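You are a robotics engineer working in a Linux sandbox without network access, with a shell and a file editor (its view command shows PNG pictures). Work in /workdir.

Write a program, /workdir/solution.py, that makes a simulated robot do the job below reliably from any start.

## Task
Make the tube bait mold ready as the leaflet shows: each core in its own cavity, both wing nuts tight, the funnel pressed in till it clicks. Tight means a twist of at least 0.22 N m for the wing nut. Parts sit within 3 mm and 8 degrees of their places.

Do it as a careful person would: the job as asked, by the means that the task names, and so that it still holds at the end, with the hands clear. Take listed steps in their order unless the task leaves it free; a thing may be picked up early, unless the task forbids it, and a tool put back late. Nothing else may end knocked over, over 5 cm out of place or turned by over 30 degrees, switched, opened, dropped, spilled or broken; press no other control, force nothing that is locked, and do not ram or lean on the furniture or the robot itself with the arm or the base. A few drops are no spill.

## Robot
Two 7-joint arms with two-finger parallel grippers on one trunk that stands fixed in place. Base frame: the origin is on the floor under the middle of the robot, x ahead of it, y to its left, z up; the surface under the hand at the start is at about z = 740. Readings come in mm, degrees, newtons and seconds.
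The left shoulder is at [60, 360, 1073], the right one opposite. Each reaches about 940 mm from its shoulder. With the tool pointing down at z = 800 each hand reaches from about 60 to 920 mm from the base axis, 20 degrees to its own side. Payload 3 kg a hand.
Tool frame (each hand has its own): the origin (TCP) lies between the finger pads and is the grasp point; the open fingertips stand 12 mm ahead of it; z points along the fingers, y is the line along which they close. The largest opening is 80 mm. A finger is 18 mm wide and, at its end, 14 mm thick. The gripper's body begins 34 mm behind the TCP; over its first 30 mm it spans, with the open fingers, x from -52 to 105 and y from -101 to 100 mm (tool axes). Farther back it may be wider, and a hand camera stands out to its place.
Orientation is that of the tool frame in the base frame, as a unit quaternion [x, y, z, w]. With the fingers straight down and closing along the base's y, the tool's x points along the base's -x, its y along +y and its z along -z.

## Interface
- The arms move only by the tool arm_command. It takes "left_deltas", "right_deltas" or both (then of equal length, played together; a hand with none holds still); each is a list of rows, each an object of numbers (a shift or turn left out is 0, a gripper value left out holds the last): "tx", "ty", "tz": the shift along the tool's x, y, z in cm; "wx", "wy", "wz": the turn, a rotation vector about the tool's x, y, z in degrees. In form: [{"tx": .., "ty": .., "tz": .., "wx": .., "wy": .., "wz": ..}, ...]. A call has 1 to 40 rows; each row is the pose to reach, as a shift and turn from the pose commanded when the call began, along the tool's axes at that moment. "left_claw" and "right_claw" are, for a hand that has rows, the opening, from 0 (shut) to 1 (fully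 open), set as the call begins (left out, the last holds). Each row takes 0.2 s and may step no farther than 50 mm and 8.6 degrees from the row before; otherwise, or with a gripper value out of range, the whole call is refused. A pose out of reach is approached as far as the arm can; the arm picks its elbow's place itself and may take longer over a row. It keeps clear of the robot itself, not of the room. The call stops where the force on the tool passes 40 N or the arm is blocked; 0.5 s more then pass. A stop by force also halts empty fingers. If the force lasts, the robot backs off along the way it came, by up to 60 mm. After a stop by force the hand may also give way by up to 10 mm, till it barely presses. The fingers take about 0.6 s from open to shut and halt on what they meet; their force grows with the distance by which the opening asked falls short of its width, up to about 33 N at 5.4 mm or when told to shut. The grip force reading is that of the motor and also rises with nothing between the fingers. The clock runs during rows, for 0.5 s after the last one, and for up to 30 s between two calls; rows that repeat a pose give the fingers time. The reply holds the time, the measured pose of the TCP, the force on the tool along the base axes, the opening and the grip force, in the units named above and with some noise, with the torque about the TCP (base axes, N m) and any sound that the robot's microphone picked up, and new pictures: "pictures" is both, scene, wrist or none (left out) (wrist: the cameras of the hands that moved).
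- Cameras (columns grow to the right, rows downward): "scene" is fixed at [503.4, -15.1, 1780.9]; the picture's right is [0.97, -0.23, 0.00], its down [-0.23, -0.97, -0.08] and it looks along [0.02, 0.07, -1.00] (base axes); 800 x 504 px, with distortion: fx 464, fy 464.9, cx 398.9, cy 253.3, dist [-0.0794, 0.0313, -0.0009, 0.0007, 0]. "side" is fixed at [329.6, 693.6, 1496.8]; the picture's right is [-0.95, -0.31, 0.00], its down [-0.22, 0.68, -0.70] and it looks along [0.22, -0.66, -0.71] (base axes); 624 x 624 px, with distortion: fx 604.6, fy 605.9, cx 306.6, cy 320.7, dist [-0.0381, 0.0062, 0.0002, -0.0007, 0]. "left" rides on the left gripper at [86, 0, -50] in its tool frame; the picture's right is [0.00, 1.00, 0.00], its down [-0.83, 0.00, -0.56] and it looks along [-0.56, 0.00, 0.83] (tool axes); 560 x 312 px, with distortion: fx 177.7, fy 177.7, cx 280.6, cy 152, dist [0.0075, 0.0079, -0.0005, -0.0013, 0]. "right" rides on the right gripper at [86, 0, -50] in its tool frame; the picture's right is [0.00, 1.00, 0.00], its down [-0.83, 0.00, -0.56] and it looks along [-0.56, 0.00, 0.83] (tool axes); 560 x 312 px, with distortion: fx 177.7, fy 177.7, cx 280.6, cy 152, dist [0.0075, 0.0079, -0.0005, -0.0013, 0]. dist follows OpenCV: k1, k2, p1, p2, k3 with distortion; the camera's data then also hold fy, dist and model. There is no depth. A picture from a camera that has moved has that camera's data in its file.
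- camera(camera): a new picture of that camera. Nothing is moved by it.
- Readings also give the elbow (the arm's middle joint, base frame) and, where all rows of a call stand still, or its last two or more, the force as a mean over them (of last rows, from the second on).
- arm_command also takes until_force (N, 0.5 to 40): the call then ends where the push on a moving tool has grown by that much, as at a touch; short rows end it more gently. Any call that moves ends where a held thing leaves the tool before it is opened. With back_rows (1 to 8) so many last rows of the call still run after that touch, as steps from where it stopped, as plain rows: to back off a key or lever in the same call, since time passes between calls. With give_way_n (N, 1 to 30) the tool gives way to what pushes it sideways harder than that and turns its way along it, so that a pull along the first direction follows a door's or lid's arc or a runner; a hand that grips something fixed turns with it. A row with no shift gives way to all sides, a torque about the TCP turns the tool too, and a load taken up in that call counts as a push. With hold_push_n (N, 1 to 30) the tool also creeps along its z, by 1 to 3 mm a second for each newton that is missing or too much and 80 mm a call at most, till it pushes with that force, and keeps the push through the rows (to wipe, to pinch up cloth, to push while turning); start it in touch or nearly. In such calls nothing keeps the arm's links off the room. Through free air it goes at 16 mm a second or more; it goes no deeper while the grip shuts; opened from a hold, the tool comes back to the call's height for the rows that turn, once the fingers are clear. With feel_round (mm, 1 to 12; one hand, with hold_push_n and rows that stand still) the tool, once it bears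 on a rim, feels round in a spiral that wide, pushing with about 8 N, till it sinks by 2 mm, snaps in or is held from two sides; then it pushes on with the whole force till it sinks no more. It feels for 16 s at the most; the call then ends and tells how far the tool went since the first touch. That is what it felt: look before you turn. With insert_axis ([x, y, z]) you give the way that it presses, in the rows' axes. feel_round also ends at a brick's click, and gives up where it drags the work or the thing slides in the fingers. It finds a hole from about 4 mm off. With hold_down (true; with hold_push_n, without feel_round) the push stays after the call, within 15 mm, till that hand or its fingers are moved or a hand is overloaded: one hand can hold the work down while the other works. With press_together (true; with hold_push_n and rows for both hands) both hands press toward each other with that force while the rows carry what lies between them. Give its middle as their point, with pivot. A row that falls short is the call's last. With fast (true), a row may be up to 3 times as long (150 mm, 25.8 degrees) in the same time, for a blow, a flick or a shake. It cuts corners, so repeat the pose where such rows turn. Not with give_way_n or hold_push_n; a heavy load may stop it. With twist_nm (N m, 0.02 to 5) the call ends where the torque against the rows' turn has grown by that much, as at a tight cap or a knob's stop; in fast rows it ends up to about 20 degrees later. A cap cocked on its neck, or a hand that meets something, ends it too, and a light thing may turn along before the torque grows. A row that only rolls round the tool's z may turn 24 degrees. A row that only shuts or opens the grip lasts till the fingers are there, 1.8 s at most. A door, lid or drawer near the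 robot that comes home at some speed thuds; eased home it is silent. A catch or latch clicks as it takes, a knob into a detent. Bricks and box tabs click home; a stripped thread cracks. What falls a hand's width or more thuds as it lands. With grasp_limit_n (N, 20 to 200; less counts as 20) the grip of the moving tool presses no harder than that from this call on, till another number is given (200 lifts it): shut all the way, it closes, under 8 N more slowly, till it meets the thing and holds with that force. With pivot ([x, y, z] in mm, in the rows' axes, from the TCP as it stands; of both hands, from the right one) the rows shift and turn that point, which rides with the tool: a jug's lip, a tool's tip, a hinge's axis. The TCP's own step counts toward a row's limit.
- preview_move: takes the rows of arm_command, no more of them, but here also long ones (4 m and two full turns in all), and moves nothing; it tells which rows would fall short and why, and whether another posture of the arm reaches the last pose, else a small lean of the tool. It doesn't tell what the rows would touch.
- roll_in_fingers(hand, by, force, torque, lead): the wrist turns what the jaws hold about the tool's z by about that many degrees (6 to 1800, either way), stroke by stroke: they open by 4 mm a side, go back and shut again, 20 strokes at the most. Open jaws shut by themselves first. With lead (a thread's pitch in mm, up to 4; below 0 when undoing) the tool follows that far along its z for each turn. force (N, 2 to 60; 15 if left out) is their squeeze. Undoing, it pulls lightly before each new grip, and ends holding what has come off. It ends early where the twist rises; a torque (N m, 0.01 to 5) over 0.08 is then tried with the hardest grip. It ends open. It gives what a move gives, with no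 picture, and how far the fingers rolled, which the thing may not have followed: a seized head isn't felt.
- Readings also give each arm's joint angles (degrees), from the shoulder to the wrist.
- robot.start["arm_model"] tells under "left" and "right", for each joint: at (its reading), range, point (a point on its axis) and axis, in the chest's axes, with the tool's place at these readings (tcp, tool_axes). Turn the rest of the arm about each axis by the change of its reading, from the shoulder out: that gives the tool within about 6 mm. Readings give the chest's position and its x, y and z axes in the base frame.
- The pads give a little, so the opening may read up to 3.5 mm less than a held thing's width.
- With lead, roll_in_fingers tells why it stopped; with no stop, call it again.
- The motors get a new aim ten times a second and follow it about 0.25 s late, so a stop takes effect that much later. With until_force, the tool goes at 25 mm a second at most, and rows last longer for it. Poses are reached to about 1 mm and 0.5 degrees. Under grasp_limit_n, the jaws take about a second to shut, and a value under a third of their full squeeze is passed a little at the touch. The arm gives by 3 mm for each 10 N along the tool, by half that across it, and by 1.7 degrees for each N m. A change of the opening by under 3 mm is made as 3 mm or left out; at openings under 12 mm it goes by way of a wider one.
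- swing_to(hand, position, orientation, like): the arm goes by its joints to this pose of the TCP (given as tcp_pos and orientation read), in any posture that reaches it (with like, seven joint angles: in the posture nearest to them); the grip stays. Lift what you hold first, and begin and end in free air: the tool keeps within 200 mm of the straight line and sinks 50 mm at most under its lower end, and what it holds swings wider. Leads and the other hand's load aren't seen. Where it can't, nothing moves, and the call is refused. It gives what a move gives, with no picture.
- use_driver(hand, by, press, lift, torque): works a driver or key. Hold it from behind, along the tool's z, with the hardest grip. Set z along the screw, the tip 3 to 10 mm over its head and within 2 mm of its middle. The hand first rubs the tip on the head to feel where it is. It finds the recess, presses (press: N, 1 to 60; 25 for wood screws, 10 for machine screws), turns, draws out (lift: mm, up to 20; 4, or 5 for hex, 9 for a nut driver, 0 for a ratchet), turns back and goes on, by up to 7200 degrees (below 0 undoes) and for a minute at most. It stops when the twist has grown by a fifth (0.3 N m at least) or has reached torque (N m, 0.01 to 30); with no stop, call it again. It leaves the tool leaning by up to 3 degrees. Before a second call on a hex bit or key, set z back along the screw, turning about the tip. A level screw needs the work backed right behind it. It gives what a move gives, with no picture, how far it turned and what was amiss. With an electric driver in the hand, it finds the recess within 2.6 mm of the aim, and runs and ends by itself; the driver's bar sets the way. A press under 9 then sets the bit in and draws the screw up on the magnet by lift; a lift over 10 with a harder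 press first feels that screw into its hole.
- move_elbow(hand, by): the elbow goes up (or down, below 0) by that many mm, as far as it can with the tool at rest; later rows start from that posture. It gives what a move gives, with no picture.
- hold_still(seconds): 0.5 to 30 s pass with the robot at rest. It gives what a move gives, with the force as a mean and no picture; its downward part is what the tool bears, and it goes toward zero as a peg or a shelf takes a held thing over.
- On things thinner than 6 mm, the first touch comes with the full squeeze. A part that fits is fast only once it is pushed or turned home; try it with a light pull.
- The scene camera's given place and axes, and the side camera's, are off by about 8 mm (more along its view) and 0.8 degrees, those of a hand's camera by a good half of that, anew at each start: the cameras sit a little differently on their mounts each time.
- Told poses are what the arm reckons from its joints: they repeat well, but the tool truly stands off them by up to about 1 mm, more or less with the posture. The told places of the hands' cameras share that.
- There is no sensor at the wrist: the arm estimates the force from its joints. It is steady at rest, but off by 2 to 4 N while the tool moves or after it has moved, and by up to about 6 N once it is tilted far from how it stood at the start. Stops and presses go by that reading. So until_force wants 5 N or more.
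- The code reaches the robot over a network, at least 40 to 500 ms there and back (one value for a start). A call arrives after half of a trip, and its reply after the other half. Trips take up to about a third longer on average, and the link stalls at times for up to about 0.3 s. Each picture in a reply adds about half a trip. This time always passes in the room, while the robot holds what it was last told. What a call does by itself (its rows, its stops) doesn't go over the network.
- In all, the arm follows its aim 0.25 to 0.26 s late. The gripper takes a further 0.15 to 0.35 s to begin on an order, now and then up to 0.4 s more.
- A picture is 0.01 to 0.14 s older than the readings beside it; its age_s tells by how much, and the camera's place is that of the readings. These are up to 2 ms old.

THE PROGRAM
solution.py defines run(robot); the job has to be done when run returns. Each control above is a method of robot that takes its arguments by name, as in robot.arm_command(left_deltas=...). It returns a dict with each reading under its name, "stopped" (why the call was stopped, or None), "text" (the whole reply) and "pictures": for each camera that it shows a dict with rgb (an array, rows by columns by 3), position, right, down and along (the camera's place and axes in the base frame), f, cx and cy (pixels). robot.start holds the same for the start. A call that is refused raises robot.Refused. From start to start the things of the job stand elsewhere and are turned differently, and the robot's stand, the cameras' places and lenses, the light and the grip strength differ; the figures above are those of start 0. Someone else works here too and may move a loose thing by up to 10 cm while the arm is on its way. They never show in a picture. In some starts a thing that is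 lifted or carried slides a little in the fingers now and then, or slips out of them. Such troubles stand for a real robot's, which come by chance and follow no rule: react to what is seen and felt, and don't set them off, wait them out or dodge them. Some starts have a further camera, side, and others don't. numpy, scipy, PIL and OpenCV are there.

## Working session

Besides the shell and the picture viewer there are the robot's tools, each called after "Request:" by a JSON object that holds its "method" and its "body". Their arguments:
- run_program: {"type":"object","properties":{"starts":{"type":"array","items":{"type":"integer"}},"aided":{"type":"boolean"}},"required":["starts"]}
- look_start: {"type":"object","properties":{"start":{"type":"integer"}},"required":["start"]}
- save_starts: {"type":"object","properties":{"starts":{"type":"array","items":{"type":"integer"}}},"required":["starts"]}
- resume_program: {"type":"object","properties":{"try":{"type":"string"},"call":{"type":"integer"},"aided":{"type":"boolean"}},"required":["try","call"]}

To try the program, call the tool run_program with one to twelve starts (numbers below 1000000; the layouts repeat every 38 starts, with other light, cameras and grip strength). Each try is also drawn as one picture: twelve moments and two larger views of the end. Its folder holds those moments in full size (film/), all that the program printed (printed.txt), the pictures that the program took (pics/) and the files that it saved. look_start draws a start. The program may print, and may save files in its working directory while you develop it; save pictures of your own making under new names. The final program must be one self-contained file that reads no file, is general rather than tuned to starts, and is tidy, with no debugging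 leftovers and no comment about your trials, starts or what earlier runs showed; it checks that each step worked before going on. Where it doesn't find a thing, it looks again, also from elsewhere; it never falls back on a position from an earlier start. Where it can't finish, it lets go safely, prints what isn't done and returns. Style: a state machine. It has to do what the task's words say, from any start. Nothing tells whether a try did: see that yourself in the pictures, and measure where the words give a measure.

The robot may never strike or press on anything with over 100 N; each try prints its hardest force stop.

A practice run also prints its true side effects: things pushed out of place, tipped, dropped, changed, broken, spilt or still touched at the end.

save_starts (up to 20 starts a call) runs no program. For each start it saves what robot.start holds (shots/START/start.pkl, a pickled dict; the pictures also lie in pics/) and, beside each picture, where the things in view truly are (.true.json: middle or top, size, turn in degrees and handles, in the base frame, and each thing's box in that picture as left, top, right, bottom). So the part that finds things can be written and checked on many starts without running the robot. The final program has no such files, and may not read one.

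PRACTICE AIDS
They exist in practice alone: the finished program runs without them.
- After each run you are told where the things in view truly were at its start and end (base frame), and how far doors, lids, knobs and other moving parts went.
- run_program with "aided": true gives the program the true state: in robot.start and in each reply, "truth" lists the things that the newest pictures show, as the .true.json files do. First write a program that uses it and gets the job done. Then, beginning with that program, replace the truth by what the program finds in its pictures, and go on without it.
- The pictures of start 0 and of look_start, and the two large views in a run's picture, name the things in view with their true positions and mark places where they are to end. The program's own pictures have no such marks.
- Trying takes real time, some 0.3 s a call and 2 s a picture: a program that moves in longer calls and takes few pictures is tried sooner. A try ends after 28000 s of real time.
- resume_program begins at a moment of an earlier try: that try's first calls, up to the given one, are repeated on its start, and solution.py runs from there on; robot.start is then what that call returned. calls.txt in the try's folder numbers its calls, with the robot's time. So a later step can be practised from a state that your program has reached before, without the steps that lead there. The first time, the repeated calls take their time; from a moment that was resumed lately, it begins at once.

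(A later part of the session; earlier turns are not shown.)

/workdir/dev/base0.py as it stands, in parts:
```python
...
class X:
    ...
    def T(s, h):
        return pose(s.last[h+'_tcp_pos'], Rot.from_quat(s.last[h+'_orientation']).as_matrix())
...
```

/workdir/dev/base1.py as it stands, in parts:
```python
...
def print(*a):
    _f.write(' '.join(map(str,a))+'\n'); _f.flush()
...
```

```bash
cd /workdir; ls; ls dev runs; cat dev/base1.py; cat dev/cam0.py; cat dev/truth.py
```

```text
dev
pics
runs
shots
solution.py
start0
view
dev:
ba0.py
base0.py
base1.py
cam0.py
o.sh
sheet.py
show.py
truth.py

runs:
002_start1
004_start0
005_start0
006_start0
007_start0
008_start0
009_start0
010_start0
011_start0
012_start0
013_start0
014_start0
015_start0
016_start1
016_start20
016_start3
016_start9
import math, pickle
import numpy as np, cv2
from scipy.spatial.transform import Rotation as Rot
np.set_printoptions(suppress=True, precision=2, linewidth=200)
def pose(p, R):
    T = np.eye(4); T[:3,:3] = R; T[:3,3] = p; return T
def Rz(d): return Rot.from_euler('z', d, degrees=True).as_matrix()
def Ry(d): return Rot.from_euler('y', d, degrees=True).as_matrix()
def Rx(d): return Rot.from_euler('x', d, degrees=True).as_matrix()
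DOWN = np.diag([-1., 1., -1.])
def down(yaw=0, pitch=0, roll=0): return Rz(yaw) @ DOWN @ Ry(pitch) @ Rx(roll)
KNOWN=('clock','left_','right_','chest','left joints','right joints','pictures')
class X:
    def __init__(s, robot):
        s.r = robot; s.last = dict(robot.start); s.log = []; s.cmd={h:s.T(h) for h in('left','right')}; s.truth=robot.start.get('truth')
    def T(s, h):
        return pose(s.last[h+'_tcp_pos'], Rot.from_quat(s.last[h+'_orientation']).as_matrix())
    def took(s, h, r, tag='', G=None):
        s.last.update(r)
        if tag is not None:
            e=''
            if G is not None: e='err %s %s'%(s.T(h)[:3,3]-G[:3,3], Rot.from_matrix(s.T(h)[:3,:3]@G[:3,:3].T).as_rotvec(degrees=True))
            print(tag, r['clock'], r[h+'_tcp_pos'], e, 'F',r[h+'_wrist_force'],'M',r[h+'_wrist_torque'],'w',r[h+'_grip_width'],r[h+'_grasp_force'],'q',np.round(r[h+'_joint angles']).astype(int), [l for l in r['text'].split('\n') if not l.startswith(KNOWN)] or '')
        return r
    def row(s,p,rv): return dict(zip(('tx','ty','tz','wx','wy','wz'), map(float,[*(np.array(p)/10), *rv])))
    def rows(s, h, G, mm=45, deg=8):
        D = np.linalg.inv(s.cmd[h]) @ G
        rv = Rot.from_matrix(D[:3,:3]).as_rotvec(degrees=True)
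        n = max(1, math.ceil(np.linalg.norm(D[:3,3])/mm), math.ceil(np.linalg.norm(rv)/deg))
        return [s.row(D[:3,3]*k/n, rv*k/n) for k in range(1,n+1)]
    def play(s,h,rows,claw=None,tag='',G=None,**kw):
        a = {h+'_deltas': rows}
        if claw is not None: a[h+'_claw'] = claw/80
        r = s.took(h,s.r.arm_command(**a, **kw), tag, G)
        w=rows[-1]
        s.cmd[h]=s.cmd[h]@pose([w['tx']*10,w['ty']*10,w['tz']*10],Rot.from_rotvec([w['wx'],w['wy'],w['wz']],degrees=True).as_matrix())
        if r['stopped'] or 'hold_push_n' in kw or 'give_way_n' in kw or np.linalg.norm(s.cmd[h][:3,3]-s.T(h)[:3,3])>8: s.cmd[h]=s.T(h)
        return r
    def go(s, h, p, R=None, claw=None, mm=45, deg=8, still=0, tag=None, **kw):
        R=s.cmd[h][:3,:3] if R is None else R
        while True:
            rows = s.rows(h, pose(p,R), mm, deg)
            more = len(rows)+still > 40
            r = s.play(h,(rows+[rows[-1]]*still)[:40],claw,tag,pose(p,R),**kw)
            if not more or r['stopped']: return r
    def by(s,h,d,**kw): return s.go(h,s.cmd[h][:3,3]+d,**kw)
    def grip(s,h,w,tag='grip',**kw): return s.play(h,[s.row([0,0,0],[0,0,0])]*2,w,tag,**kw)
    def exact(s,h,p,R,n=2,tag=None):
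        s.go(h,p,R,still=1,tag=tag)
        for k in range(n):
            M=s.T(h); C=s.cmd[h]
            s.play(h,s.rows(h,pose(C[:3,3]+p-M[:3,3],R@M[:3,:3].T@C[:3,:3]))*2,None,tag,pose(p,R))
    def pic(s, c, tag=''):
        r = s.r.camera(camera=c)
        s.truth=r.get('truth')
        s.log.append(dict(tag=tag, cam=c, pic=r['pictures'][c], truth=r.get('truth'), read={k:v for k,v in s.last.items() if k not in('pictures','truth')}))
        pickle.dump(s.log, open('log.pkl','wb'))
        return r
    def things(s,n): return [t for t in s.truth if t['name']==n]
    def show(s,n):
        for t in s.things(n): print('    truth',n,t['centre'],t['size'],'yaw',t['yaw'],'tilt',t['tilt'],t['foot_top_z'])
_f=open('out.txt','w')
def print(*a):
    _f.write(' '.join(map(str,a))+'\n'); _f.flush()
def wrap(a): return (a+180)%360-180
import numpy as np,cv2
def proj(p,P):
    P=np.asarray(P,float)
    R=np.array([p['right'],p['down'],p['along']])
    c=(P-p['position'])@R.T
    x=c[...,0]/c[...,2]; y=c[...,1]/c[...,2]
    k1,k2,p1,p2,k3=p['dist']; r2=x*x+y*y
    g=1+r2*(k1+r2*(k2+r2*k3))
    u=x*g+2*p1*x*y+p2*(r2+2*x*x); v=y*g+p1*(r2+2*y*y)+2*p2*x*y
    return np.stack([u*p['f']+p['cx'],v*p['fy']+p['cy']],-1)
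def ortho(p,cx,cy,z,w,h,res,interp=cv2.INTER_CUBIC):
    # image: up=+x, left=+y
    j,i=np.meshgrid(np.arange(int(w/res)),np.arange(int(h/res)))
    P=np.stack([cx+h/2-i*res,cy+w/2-j*res,np.full(i.shape,z)],-1)
    uv=proj(p,P).astype(np.float32)
    return cv2.remap(p['rgb'],uv[...,0],uv[...,1],interp)
from scipy.spatial.transform import Rotation as Rot
def cam(p,d):
    d=np.array(d,float)
    R=np.array([p['right'],p['down'],p['along']]); q=dict(p)
    R2=Rot.from_rotvec(d[3:],degrees=True).as_matrix()@R
    q['right'],q['down'],q['along']=R2; q['position']=p['position']+d[:3]@R
    return q
def ortho2(p,c,yaw,w,h,res,grid=10):
    j,i=np.meshgrid(np.arange(int(w/res)),np.arange(int(h/res)))
    R=Rot.from_euler('z',yaw,degrees=True).as_matrix()
    P=np.stack([j*res-w/2,h/2-i*res,0*i],-1)@R.T+c
    uv=proj(p,P).astype(np.float32)
    im=cv2.remap(p['rgb'],uv[...,0],uv[...,1],cv2.INTER_CUBIC)[:,:,::-1].copy()
    for a in range(-200,200,grid):
        for b in range(-200,200,grid):
            cv2.circle(im,(round((a+w/2)/res),round((h/2-b)/res)),2 if a==0 or b==0 else 1,(255,255,0),-1)
    return im
import json,glob
def truth(i):
    out=[]
    for f in glob.glob(f'/workdir/shots/{i}/pics/*.true.json'):
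        for t in json.load(open(f))['things']:
            if not any(o['name']==t['name'] and o.get('centre')==t.get('centre') for o in out): out.append(t)
    return out
```

```bash
cd /workdir; sed -n '/^def run/,$p' solution.py; ls -la runs/016*; cat dev/show.py; cat dev/o.sh
```

```text
def run(robot):
    x = X(robot); log=[]
    def keep(r,tag,cams):
        for c in cams:
            p=dict(r['pictures'][c]); p['rgb']=cv2.imencode('.png',p['rgb'])[1]
            log.append(dict(tag=tag,cam=c,pic=p,truth=r.get('truth'),read={k:v for k,v in x.last.items() if k not in('pictures','truth','arm_model')}))
    def both(L,R,tag):
        a=x.rows('left',L); b=x.rows('right',R); n=max(len(a),len(b))+1
        a+=[a[-1]]*(n-len(a)); b+=[b[-1]]*(n-len(b))
        r=x.took('left',robot.arm_command(left_deltas=a,right_deltas=b,pictures='wrist' if tag else 'none')); x.cmd={'left':L,'right':R}
        if tag: keep(r,tag,('left','right'))
        return r
    seen=list(robot.start['truth'])
    for xx,yl,yr in((670,380,-120),(670,120,-380),(480,120,-380),(480,380,-120)):
        r=both(pose([xx,yl,965],down(0,20)),pose([xx,yr,965],down(0,20)),'survey')
        seen+=[t for t in r['truth'] if not any(s['name']==t['name'] and np.hypot(*(np.array(s['centre'])-t['centre'])[:2])<5 for s in seen)]
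    park={'left':pose([420,480,1020],down(0)),'right':pose([420,-480,1020],down(0))}
    both(park['left'],park['right'],'park')
    keep(robot.camera(camera='scene'),'scene',['scene'])
    rack=[t for t in seen if t['name']=='pin rack']
    if rack:
        m=np.array(rack[0]['centre'][:2])+[-95,260]
        for h,sy in(('left',360),('right',-360)):
            S=np.array([60,sy])
            def near(p,lim=760):
                d=np.linalg.norm(p-S); return S+(p-S)*min(1,lim/d)
            x.go(h,[*near(m),900],down(0))
            for yaw,pitch,off,z in((0,15,25,845),(75,0,25,835),(-75,0,25,835),(0,0,0,830)):
                p=near(m+Rz(yaw)[:2,0]*off,780-3.6*pitch)
                keep(x.go(h,[*p,z],down(yaw,pitch),still=1,pictures='wrist',tag='cal'),'cal',[h])
            for t in seen:
                c=np.array(t['centre'][:2])
                if t['name'] in('pin rack','mold leaflet') or (c[1]>0)!=(sy>0): continue
                for dy in(-30,30):
                    yaw=math.degrees(math.atan2(*(c-S)[::-1]))*.5+dy
                    p=near(c-Rz(yaw)[:2,0]*5); p[0]=min(p[0],m[0]+100)
                    keep(x.go(h,[*p,835],down(yaw),still=1,pictures='wrist',tag='look'),'look '+t['name'],[h])
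            x.by(h,[0,0,60]); x.go(h,park[h][:3,3],down(0))
    pickle.dump(dict(log=log,seen=seen),open('data.pkl','wb'))
runs/016_start1:
total 11800
drwxr-xr-x  4 agent agent     4096 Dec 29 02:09 .
drwxr-xr-x 19 agent agent     4096 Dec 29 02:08 ..
-rw-r--r--  1 agent agent      862 Jan  1  1970 calls.txt
-rw-r--r--  1 agent agent 10453942 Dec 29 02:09 data.pkl
drwxr-xr-x  2 agent agent     4096 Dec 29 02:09 film
-rw-r--r--  1 agent agent  1586230 Jan  1  1970 film.png
-rw-r--r--  1 agent agent     4955 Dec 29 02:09 out.txt
drwxr-xr-x  2 agent agent     4096 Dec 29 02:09 pics
-rw-r--r--  1 agent agent        0 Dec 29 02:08 printed.txt
-rw-r--r--  1 agent agent     6089 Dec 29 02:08 solution.py

runs/016_start20:
total 10252
drwxr-xr-x  4 agent agent    4096 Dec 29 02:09 .
drwxr-xr-x 19 agent agent    4096 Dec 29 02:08 ..
-rw-r--r--  1 agent agent     866 Jan  1  1970 calls.txt
-rw-r--r--  1 agent agent 8908710 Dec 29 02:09 data.pkl
drwxr-xr-x  2 agent agent    4096 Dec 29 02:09 film
-rw-r--r--  1 agent agent 1550914 Jan  1  1970 film.png
-rw-r--r--  1 agent agent    4974 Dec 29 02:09 out.txt
drwxr-xr-x  2 agent agent    4096 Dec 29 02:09 pics
-rw-r--r--  1 agent agent       0 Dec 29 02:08 printed.txt
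-rw-r--r--  1 agent agent    6089 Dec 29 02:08 solution.py

runs/016_start3:
total 11448
drwxr-xr-x  4 agent agent     4096 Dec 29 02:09 .
drwxr-xr-x 19 agent agent     4096 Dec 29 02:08 ..
-rw-r--r--  1 agent agent      862 Jan  1  1970 calls.txt
-rw-r--r--  1 agent agent 10135828 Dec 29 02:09 data.pkl
drwxr-xr-x  2 agent agent     4096 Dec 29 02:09 film
-rw-r--r--  1 agent agent  1544226 Jan  1  1970 film.png
-rw-r--r--  1 agent agent     5020 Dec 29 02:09 out.txt
drwxr-xr-x  2 agent agent     4096 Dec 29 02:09 pics
-rw-r--r--  1 agent agent        0 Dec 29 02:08 printed.txt
-rw-r--r--  1 agent agent     6089 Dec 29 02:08 solution.py

runs/016_start9:
total 10640
drwxr-xr-x  4 agent agent    4096 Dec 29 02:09 .
drwxr-xr-x 19 agent agent    4096 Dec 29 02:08 ..
-rw-r--r--  1 agent agent     868 Jan  1  1970 calls.txt
-rw-r--r--  1 agent agent 9245716 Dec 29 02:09 data.pkl
drwxr-xr-x  2 agent agent    4096 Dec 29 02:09 film
-rw-r--r--  1 agent agent 1606104 Jan  1  1970 film.png
-rw-r--r--  1 agent agent    4934 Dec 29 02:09 out.txt
drwxr-xr-x  2 agent agent    4096 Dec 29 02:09 pics
-rw-r--r--  1 agent agent       0 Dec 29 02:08 printed.txt
-rw-r--r--  1 agent agent    6089 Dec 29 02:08 solution.py
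import sys,pickle,cv2,numpy as np,glob
# show.py run idx... [--crop x0,y0,x1,y1] [--s scale] [--c cols]
a=sys.argv[1:]; crop=None; sc=1.; cols=3
while '--crop' in a: i=a.index('--crop'); crop=list(map(int,a[i+1].split(','))); del a[i:i+2]
while '--s' in a: i=a.index('--s'); sc=float(a[i+1]); del a[i:i+2]
while '--c' in a: i=a.index('--c'); cols=int(a[i+1]); del a[i:i+2]
d=sorted(glob.glob('/workdir/runs/%s*'%a[0]))[-1] if a[0]!='last' else sorted(glob.glob('/workdir/runs/*'))[-1]
L=pickle.load(open(d+'/log.pkl','rb'))
idx=[int(k) for k in a[1:]] or range(len(L))
ims=[]
for k in idx:
    im=L[k]['pic']['rgb'][:,:,::-1]
    if im.shape[1]!=560: im=cv2.resize(im,(560,312))
    if crop: im=im[crop[1]:crop[3],crop[0]:crop[2]]
    im=cv2.resize(im,None,fx=sc,fy=sc,interpolation=cv2.INTER_CUBIC); cv2.putText(im,f"{k} {L[k]['tag']}",(4,14),0,.5,(0,255,255),1); ims.append(im)
while len(ims)%cols: ims.append(np.zeros_like(ims[0]))
cv2.imwrite('/workdir/view/a.png',np.vstack([np.hstack(ims[j:j+cols]) for j in range(0,len(ims),cols)]))
d=$(ls -d /workdir/runs/* | tail -1); echo $d; sed 's/; the commanded pose[^]]*//; s/err \[[^]]*\] \[[^]]*\]//' $d/out.txt | cut -c1-${1:-330}; tail -1 $d/calls.txt; tail -3 $d/printed.txt | cut -c1-400; date
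```

```bash
cd /workdir; cat > dev/data.py <<'E'
import pickle,cv2,glob,numpy as np
def load(d):
    D=pickle.load(open(d+'/data.pkl','rb'))
    for e in D['log']:
        e['pic']['rgb']=cv2.imdecode(e['pic']['rgb'],1)
    return D
def sheet(ims,cols,path='/workdir/view/a.png',sc=1,labels=None):
    out=[]
    for k,im in enumerate(ims):
        im=np.ascontiguousarray(im[:,:,::-1]) if im.ndim==3 else cv2.cvtColor(im,cv2.COLOR_GRAY2BGR)
        if sc!=1: im=cv2.resize(im,None,fx=sc,fy=sc,interpolation=cv2.INTER_CUBIC if sc>1 else cv2.INTER_AREA)
        if labels: cv2.putText(im,str(labels[k]),(3,13),0,.45,(0,255,255),1)
        out.append(im)
    H=max(i.shape[0] for i in out); W=max(i.shape[1] for i in out)
    out=[cv2.copyMakeBorder(i,0,H-i.shape[0],0,W-i.shape[1],0) for i in out]
    while len(out)%cols: out.append(np.zeros_like(out[0]))
    cv2.imwrite(path,np.vstack([np.hstack(out[j:j+cols]) for j in range(0,len(out),cols)]))
E
python3 - <<'E'
import sys; sys.path.insert(0,'dev')
from data import *
D=load('runs/016_start3')
print([(i,e['tag'],e['cam']) for i,e in enumerate(D['log'])])
for t in D['seen']: print(t['name'],t['centre'],t['yaw'],t['tilt'])
print({k:v for k,v in D['log'][0]['pic'].items() if k!='rgb'})
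sheet([e['pic']['rgb'] for e in D['log'][:8]]+[e['pic']['rgb'] for e in D['log'] if e['tag']=='cal'][:4],3,labels=list(range(12)))
E
```

```text
[(0, 'survey', 'left'), (1, 'survey', 'right'), (2, 'survey', 'left'), (3, 'survey', 'right'), (4, 'survey', 'left'), (5, 'survey', 'right'), (6, 'survey', 'left'), (7, 'survey', 'right'), (8, 'park', 'left'), (9, 'park', 'right'), (10, 'scene', 'scene'), (11, 'cal', 'left'), (12, 'cal', 'left'), (13, 'cal', 'left'), (14, 'cal', 'left'), (15, 'look mold core', 'left'), (16, 'look mold core', 'left'), (17, 'look mold core', 'left'), (18, 'look mold core', 'left'), (19, 'look mold core', 'left'), (20, 'look mold core', 'left'), (21, 'cal', 'right'), (22, 'cal', 'right'), (23, 'cal', 'right'), (24, 'cal', 'right'), (25, 'look mold core', 'right'), (26, 'look mold core', 'right'), (27, 'look dowel pin', 'right'), (28, 'look dowel pin', 'right'), (29, 'look dowel pin', 'right'), (30, 'look dowel pin', 'right'), (31, 'look upper mold half', 'right'), (32, 'look upper mold half', 'right'), (33, 'look wing nut', 'right'), (34, 'look wing nut', 'right'), (35, 'look wing nut', 'right'), (36, 'look wing nut', 'right'), (37, 'look sprue funnel', 'right'), (38, 'look sprue funnel', 'right')]
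mold core [514.0, 57.0, 751.0] -7.0 0
mold core [636.0, 237.0, 751.0] 101.0 0
mold core [711.0, 154.0, 751.0] 23.0 0
mold core [490.0, -11.0, 751.0] -19.0 0
dowel pin [670.0, -212.0, 753.0] 124.0 0
dowel pin [481.0, -66.0, 753.0] 152.0 0
upper mold half [611.0, -352.0, 763.0] -92.0 0
wing nut [448.0, -311.0, 748.0] 178.0 90
wing nut [463.0, -494.0, 748.0] -178.0 90
sprue funnel [530.0, -422.0, 751.0] -8.0 73
pin rack [715.0, -330.0, 748.0] -90.0 0
mold leaflet [870.0, -106.0, 873.0] -86.0 0
{'position': array([ 607. ,  380.3, 1041.8]), 'right': array([-3.0e-04,  1.0e+00, -4.6e-03]), 'down': array([0.9702, 0.0014, 0.2424]), 'along': array([ 0.2424, -0.0044, -0.9702]), 'f': 177.7, 'cx': 280.6, 'cy': 152.0, 'fy': 177.7, 'dist': array([ 0.0075,  0.0079, -0.0005, -0.0013,  0.    ]), 'model': 'radial', 'age_s': 0.027}
```

View /workdir/view/a.png

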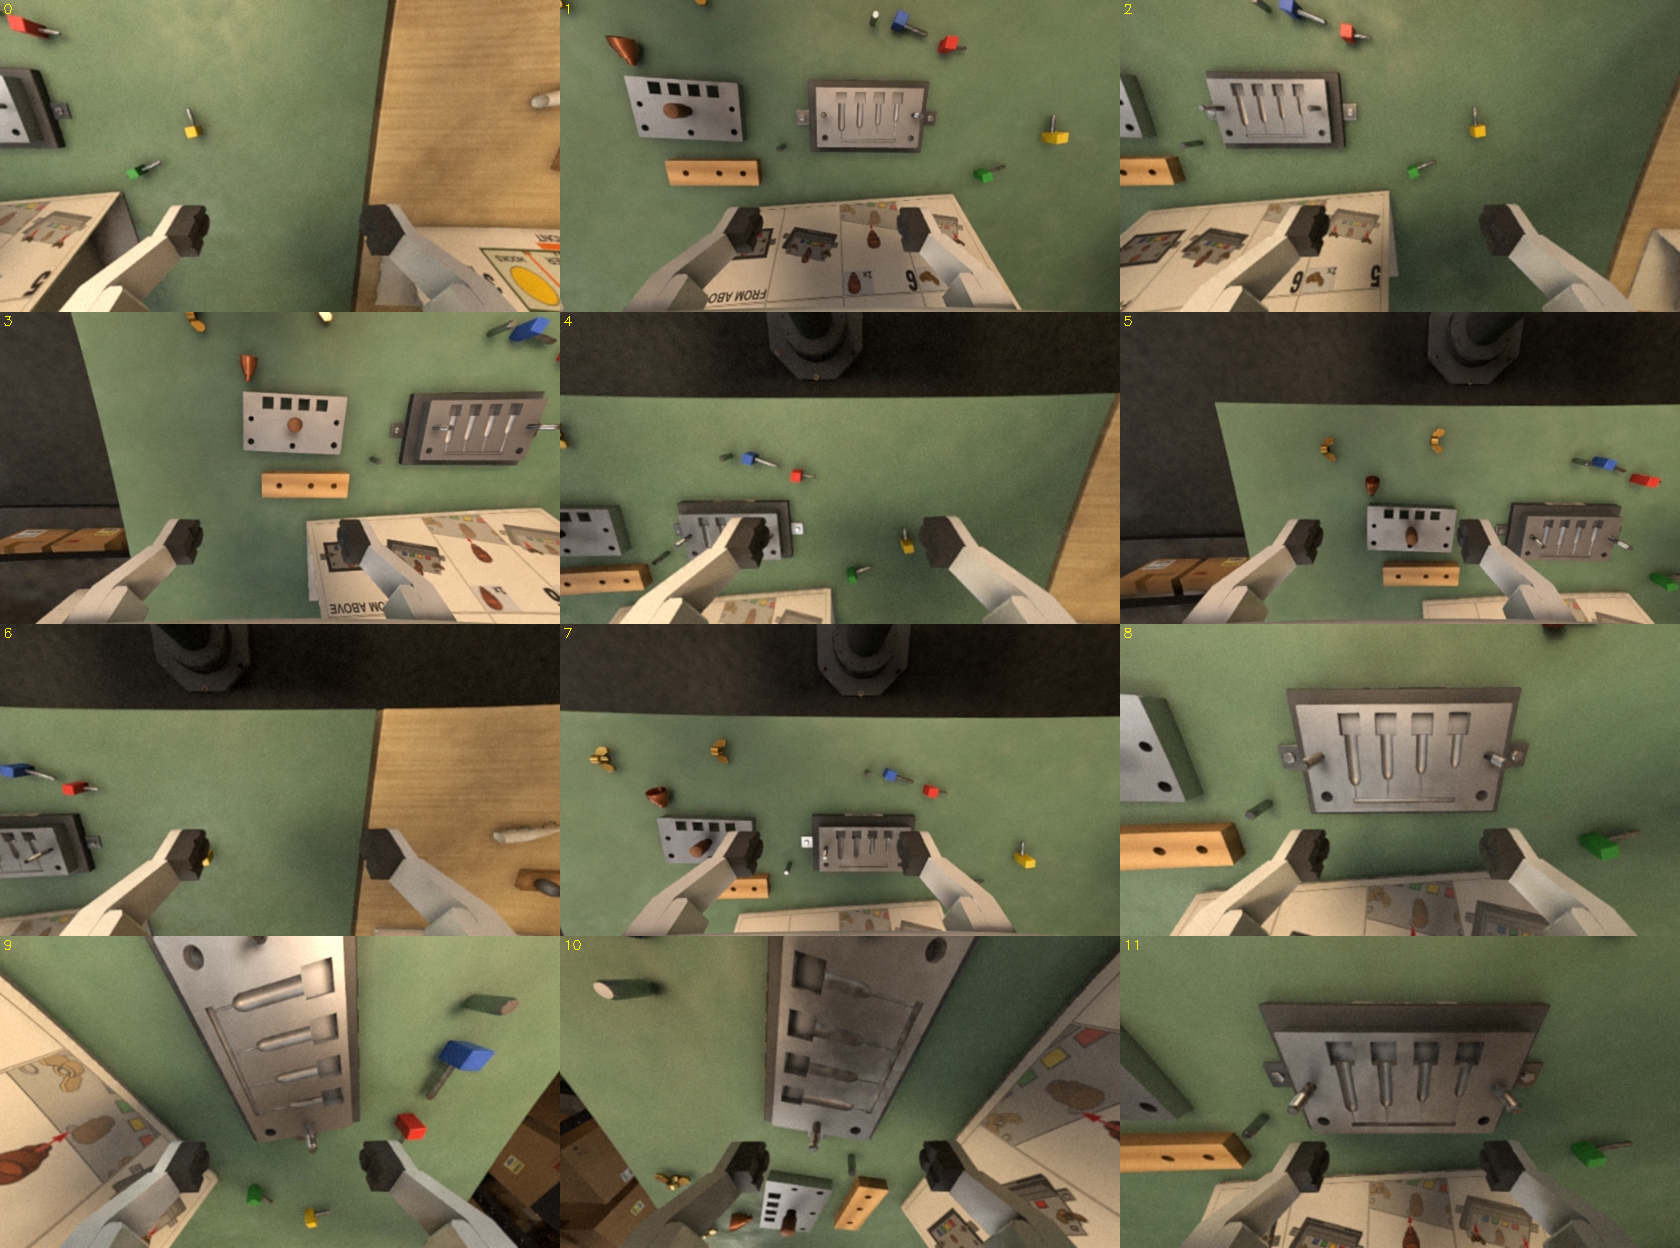

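```bash
cd /workdir; python3 - <<'E'
import sys; sys.path.insert(0,'dev')
from data import *
D=load('runs/016_start9')
L=[e for e in D['log'] if e['tag'].startswith('look')]
L=L[::2][:12]
sheet([e['pic']['rgb'] for e in L],3,labels=[e['tag'] for e in L])
E
```

```text
(no output)
```

View /workdir/view/a.png

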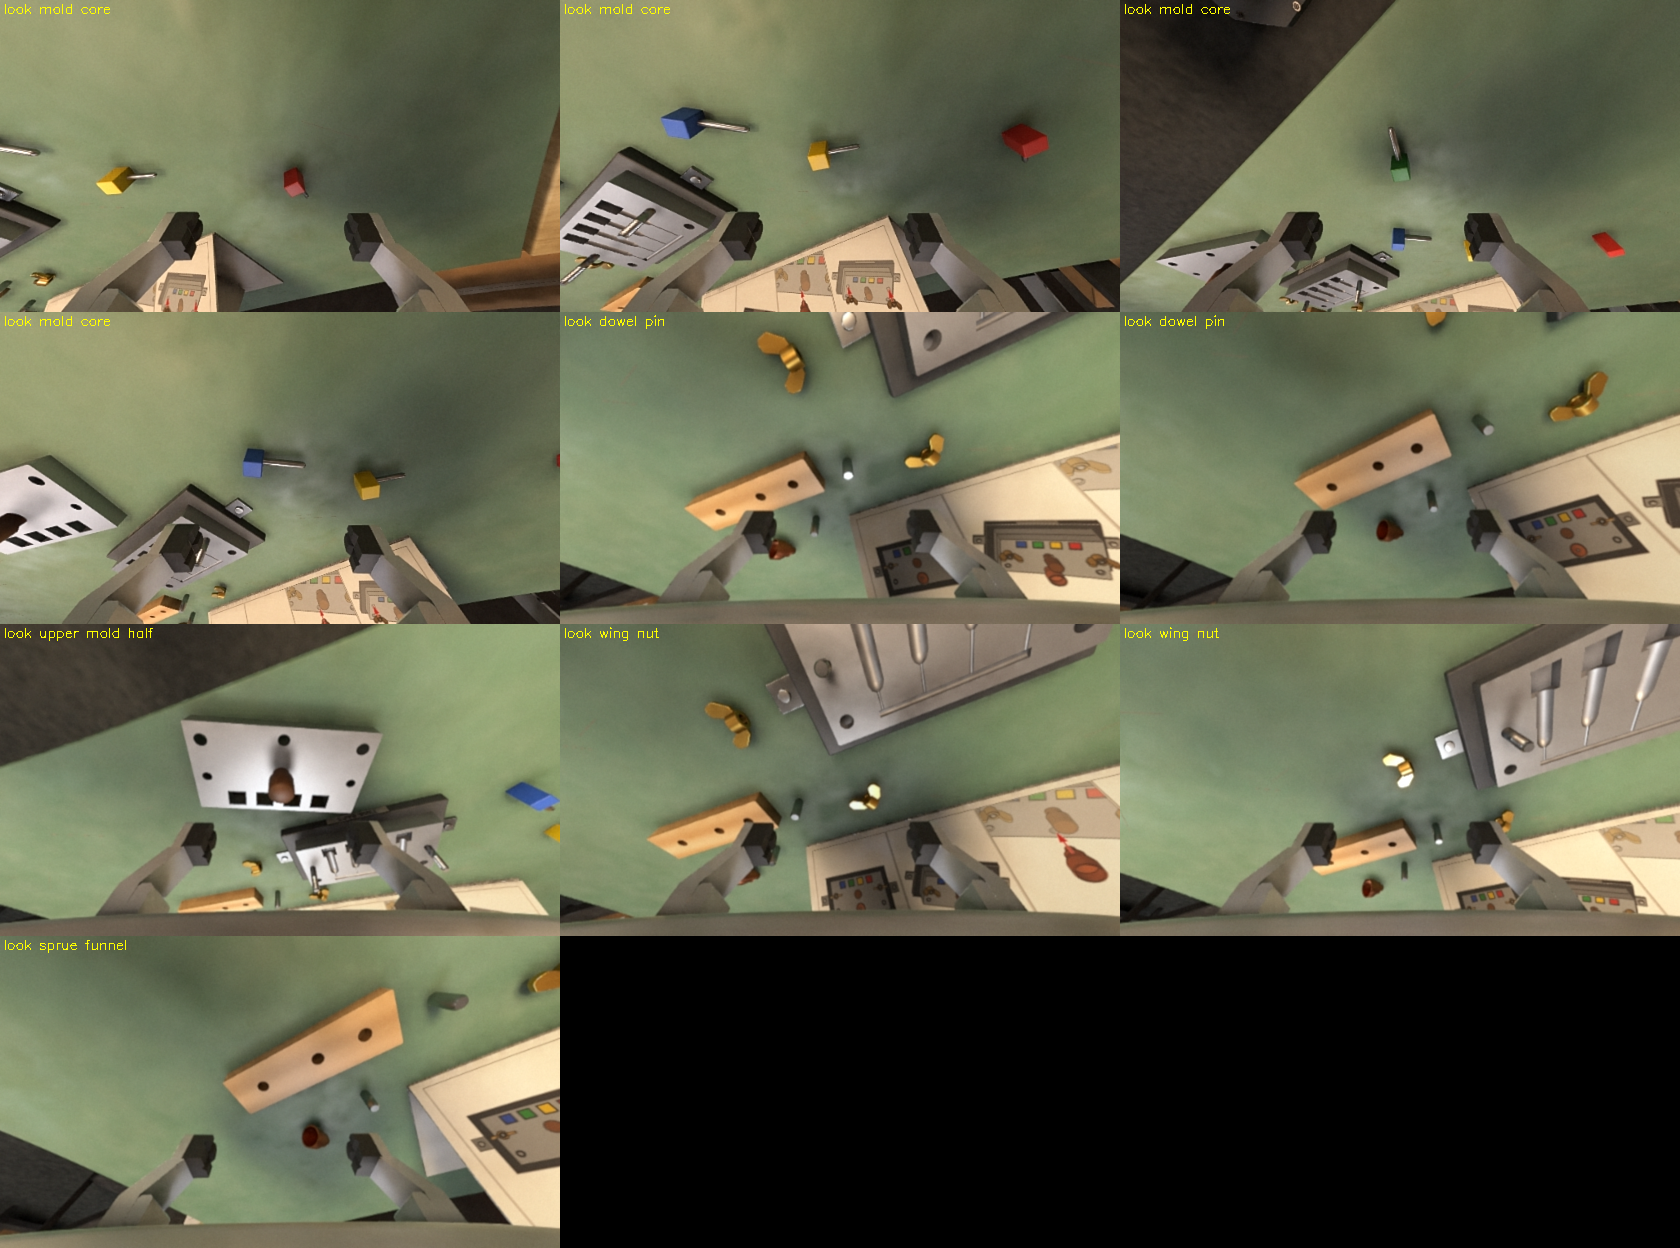

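```bash
cd /workdir; python3 - <<'E'
import pickle,numpy as np
from scipy.spatial.transform import Rotation as Rot
np.set_printoptions(suppress=True,precision=2,linewidth=200)
for i in range(38):
    s=pickle.load(open(f'shots/{i}/start.pkl','rb'))
    o=[]
    for h in('left','right'):
        p=s['pictures'][h]; R=Rot.from_quat(s[h+'_orientation']).as_matrix()
        o.append('%s %s f%.0f c%.0f,%.0f %s k%.3f'%(np.round(R.T@(p['position']-s[h+'_tcp_pos']),0),R.T@p['along'],p['f'],p['cx'],p['cy'],p['rgb'].shape[:2],p['dist'][0]))
    print(i,o[0],'|' ,o[1] if o[0]!=o[1] else 'same',np.round(s['chest position']))
E
```

```text
0 [ 86.   0. -51.] [-0.56  0.    0.83] f178 c281,152 (312, 560) k0.007 | [ 86.   0. -50.] [-0.56  0.    0.83] f178 c281,152 (312, 560) k0.007 [  -0.   -0. 1073.]
1 [ 87.  -1. -51.] [-0.56 -0.    0.83] f178 c281,152 (312, 560) k0.007 | [ 86.   0. -50.] [-0.56 -0.    0.83] f178 c281,152 (312, 560) k0.007 [   0.   -0. 1073.]
2 [ 87.   0. -51.] [-0.56  0.    0.83] f178 c281,152 (312, 560) k0.007 | [ 86.   0. -50.] [-0.56  0.    0.83] f178 c281,152 (312, 560) k0.007 [  -0.   -0. 1073.]
3 [ 86.   1. -51.] [-0.56 -0.    0.83] f178 c281,152 (312, 560) k0.007 | [ 86.   0. -50.] [-0.56  0.    0.83] f178 c281,152 (312, 560) k0.007 [   0.   -0. 1073.]
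4 [ 86.  -0. -51.] [-0.56  0.    0.83] f178 c281,152 (312, 560) k0.007 | [ 86.   0. -50.] [-0.56  0.    0.83] f178 c281,152 (312, 560) k0.007 [   0.    0. 1073.]
5 [ 86.   1. -51.] [-0.56 -0.    0.83] f178 c281,152 (312, 560) k0.007 | [ 86.  -0. -50.] [-0.56  0.    0.83] f178 c281,152 (312, 560) k0.007 [  -0.    0. 1073.]
6 [ 87.   0. -51.] [-0.56 -0.    0.83] f178 c281,152 (312, 560) k0.007 | [ 87.   0. -50.] [-0.56 -0.    0.83] f178 c281,152 (312, 560) k0.007 [  -0.   -0. 1073.]
7 [ 86.   0. -51.] [-0.56 -0.    0.83] f178 c281,152 (312, 560) k0.007 | [ 86.   0. -50.] [-0.56 -0.    0.83] f178 c281,152 (312, 560) k0.007 [  -0.   -0. 1073.]
8 [ 86.   0. -51.] [-0.56 -0.    0.83] f178 c281,152 (312, 560) k0.007 | [ 86.   0. -50.] [-0.56 -0.    0.83] f178 c281,152 (312, 560) k0.007 [  -0.   -0. 1073.]
9 [ 85.  -1. -51.] [-0.56 -0.    0.83] f178 c281,152 (312, 560) k0.007 | [ 86.  -0. -50.] [-0.56 -0.    0.83] f178 c281,152 (312, 560) k0.007 [  -0.   -0. 1073.]
10 [ 85.   0. -51.] [-0.56 -0.    0.83] f178 c281,152 (312, 560) k0.007 | [ 86.   0. -50.] [-0.56  0.    0.83] f178 c281,152 (312, 560) k0.007 [   0.   -0. 1073.]
11 [ 86.   1. -51.] [-0.56 -0.    0.83] f178 c281,152 (312, 560) k0.007 | [ 86.   0. -50.] [-0.56 -0.    0.83] f178 c281,152 (312, 560) k0.007 [   0.   -0. 1073.]
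12 [ 86.  -1. -51.] [-0.56  0.    0.83] f178 c281,152 (312, 560) k0.007 | [ 86.   0. -50.] [-0.56  0.    0.83] f178 c281,152 (312, 560) k0.007 [  -0.    0. 1073.]
13 [ 87.  -1. -51.] [-0.56  0.    0.83] f178 c281,152 (312, 560) k0.007 | [ 86.  -0. -49.] [-0.56 -0.    0.83] f178 c281,152 (312, 560) k0.007 [  -0.    0. 1073.]
14 [ 86.   0. -51.] [-0.56 -0.    0.83] f178 c281,152 (312, 560) k0.007 | [ 86.   0. -50.] [-0.56 -0.    0.83] f178 c281,152 (312, 560) k0.007 [   0.   -0. 1073.]
15 [ 86.   1. -51.] [-0.56  0.    0.83] f178 c281,152 (312, 560) k0.007 | [ 86.   0. -50.] [-0.56 -0.    0.83] f178 c281,152 (312, 560) k0.007 [  -0.    0. 1073.]
16 [ 86.   0. -51.] [-0.56 -0.    0.83] f178 c281,152 (312, 560) k0.007 | [ 86.   0. -50.] [-0.56 -0.    0.83] f178 c281,152 (312, 560) k0.007 [  -0.   -0. 1073.]
17 [ 87.  -1. -51.] [-0.56 -0.    0.83] f178 c281,152 (312, 560) k0.007 | [ 86.  -0. -50.] [-0.56 -0.    0.83] f178 c281,152 (312, 560) k0.007 [   0.    0. 1073.]
18 [ 87.   1. -51.] [-0.56  0.    0.83] f178 c281,152 (312, 560) k0.007 | [ 86.   0. -49.] [-0.56  0.    0.83] f178 c281,152 (312, 560) k0.007 [   0.    0. 1073.]
19 [ 86.   0. -51.] [-0.56 -0.    0.83] f178 c281,152 (312, 560) k0.007 | [ 86.   0. -50.] [-0.56 -0.    0.83] f178 c281,152 (312, 560) k0.007 [  -0.   -0. 1073.]
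20 [ 86.  -1. -51.] [-0.56  0.    0.83] f178 c281,152 (312, 560) k0.007 | [ 86.  -1. -50.] [-0.56  0.    0.83] f178 c281,152 (312, 560) k0.007 [   0.   -0. 1073.]
21 [ 86.   1. -51.] [-0.56 -0.    0.83] f178 c281,152 (312, 560) k0.007 | [ 86.   0. -50.] [-0.56 -0.    0.83] f178 c281,152 (312, 560) k0.007 [   0.    0. 1073.]
22 [ 86.   1. -51.] [-0.56  0.    0.83] f178 c281,152 (312, 560) k0.007 | [ 86.   0. -50.] [-0.56  0.    0.83] f178 c281,152 (312, 560) k0.007 [   0.    0. 1073.]
23 [ 87.  -1. -51.] [-0.56  0.    0.83] f178 c281,152 (312, 560) k0.007 | [ 86.  -0. -50.] [-0.56  0.    0.83] f178 c281,152 (312, 560) k0.007 [   0.    0. 1073.]
24 [ 87.   1. -51.] [-0.56 -0.    0.83] f178 c281,152 (312, 560) k0.007 | [ 86.   0. -49.] [-0.56 -0.    0.83] f178 c281,152 (312, 560) k0.007 [   0.    0. 1073.]
25 [ 87.   0. -51.] [-0.56  0.    0.83] f178 c281,152 (312, 560) k0.007 | [ 86.   0. -50.] [-0.56  0.    0.83] f178 c281,152 (312, 560) k0.007 [  -0.   -0. 1073.]
26 [ 86.  -0. -51.] [-0.56 -0.    0.83] f178 c281,152 (312, 560) k0.007 | [ 86.  -0. -50.] [-0.56 -0.    0.83] f178 c281,152 (312, 560) k0.007 [   0.   -0. 1073.]
27 [ 87.  -1. -51.] [-0.56 -0.    0.83] f178 c281,152 (312, 560) k0.007 | [ 86.  -0. -50.] [-0.56 -0.    0.83] f178 c281,152 (312, 560) k0.007 [  -0.   -0. 1073.]
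28 [ 87.  -0. -51.] [-0.56  0.    0.83] f178 c281,152 (312, 560) k0.007 | [ 86.  -0. -50.] [-0.56  0.    0.83] f178 c281,152 (312, 560) k0.007 [   0.   -0. 1073.]
29 [ 87.   0. -51.] [-0.56  0.    0.83] f178 c281,152 (312, 560) k0.007 | [ 87.   0. -50.] [-0.56  0.    0.83] f178 c281,152 (312, 560) k0.007 [   0.   -0. 1073.]
30 [ 86.  -0. -51.] [-0.56  0.    0.83] f178 c281,152 (312, 560) k0.007 | [ 86.  -0. -50.] [-0.56  0.    0.83] f178 c281,152 (312, 560) k0.007 [  -0.   -0. 1073.]
31 [ 86.  -1. -51.] [-0.56 -0.    0.83] f178 c281,152 (312, 560) k0.007 | [ 86.  -0. -50.] [-0.56  0.    0.83] f178 c281,152 (312, 560) k0.007 [  -0.    0. 1073.]
32 [ 85.  -0. -51.] [-0.56 -0.    0.83] f178 c281,152 (312, 560) k0.007 | [ 86.   0. -50.] [-0.56 -0.    0.83] f178 c281,152 (312, 560) k0.007 [   0.   -0. 1073.]
33 [ 87.   1. -51.] [-0.56  0.    0.83] f178 c281,152 (312, 560) k0.007 | [ 87.   0. -50.] [-0.56  0.    0.83] f178 c281,152 (312, 560) k0.007 [  -0.    0. 1073.]
34 [ 86.   1. -51.] [-0.56 -0.    0.83] f178 c281,152 (312, 560) k0.007 | [ 86.   0. -50.] [-0.56  0.    0.83] f178 c281,152 (312, 560) k0.007 [   0.    0. 1073.]
35 [ 87.   0. -51.] [-0.56 -0.    0.83] f178 c281,152 (312, 560) k0.007 | [ 87.   0. -50.] [-0.56 -0.    0.83] f178 c281,152 (312, 560) k0.007 [  -0.   -0. 1073.]
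36 [ 86.   1. -51.] [-0.56  0.    0.83] f178 c281,152 (312, 560) k0.007 | [ 86.   0. -50.] [-0.56  0.    0.83] f178 c281,152 (312, 560) k0.007 [   0.   -0. 1073.]
37 [ 86.  -1. -51.] [-0.56 -0.    0.83] f178 c281,152 (312, 560) k0.007 | [ 86.  -0. -50.] [-0.56  0.    0.83] f178 c281,152 (312, 560) k0.007 [  -0.    0. 1073.]
```

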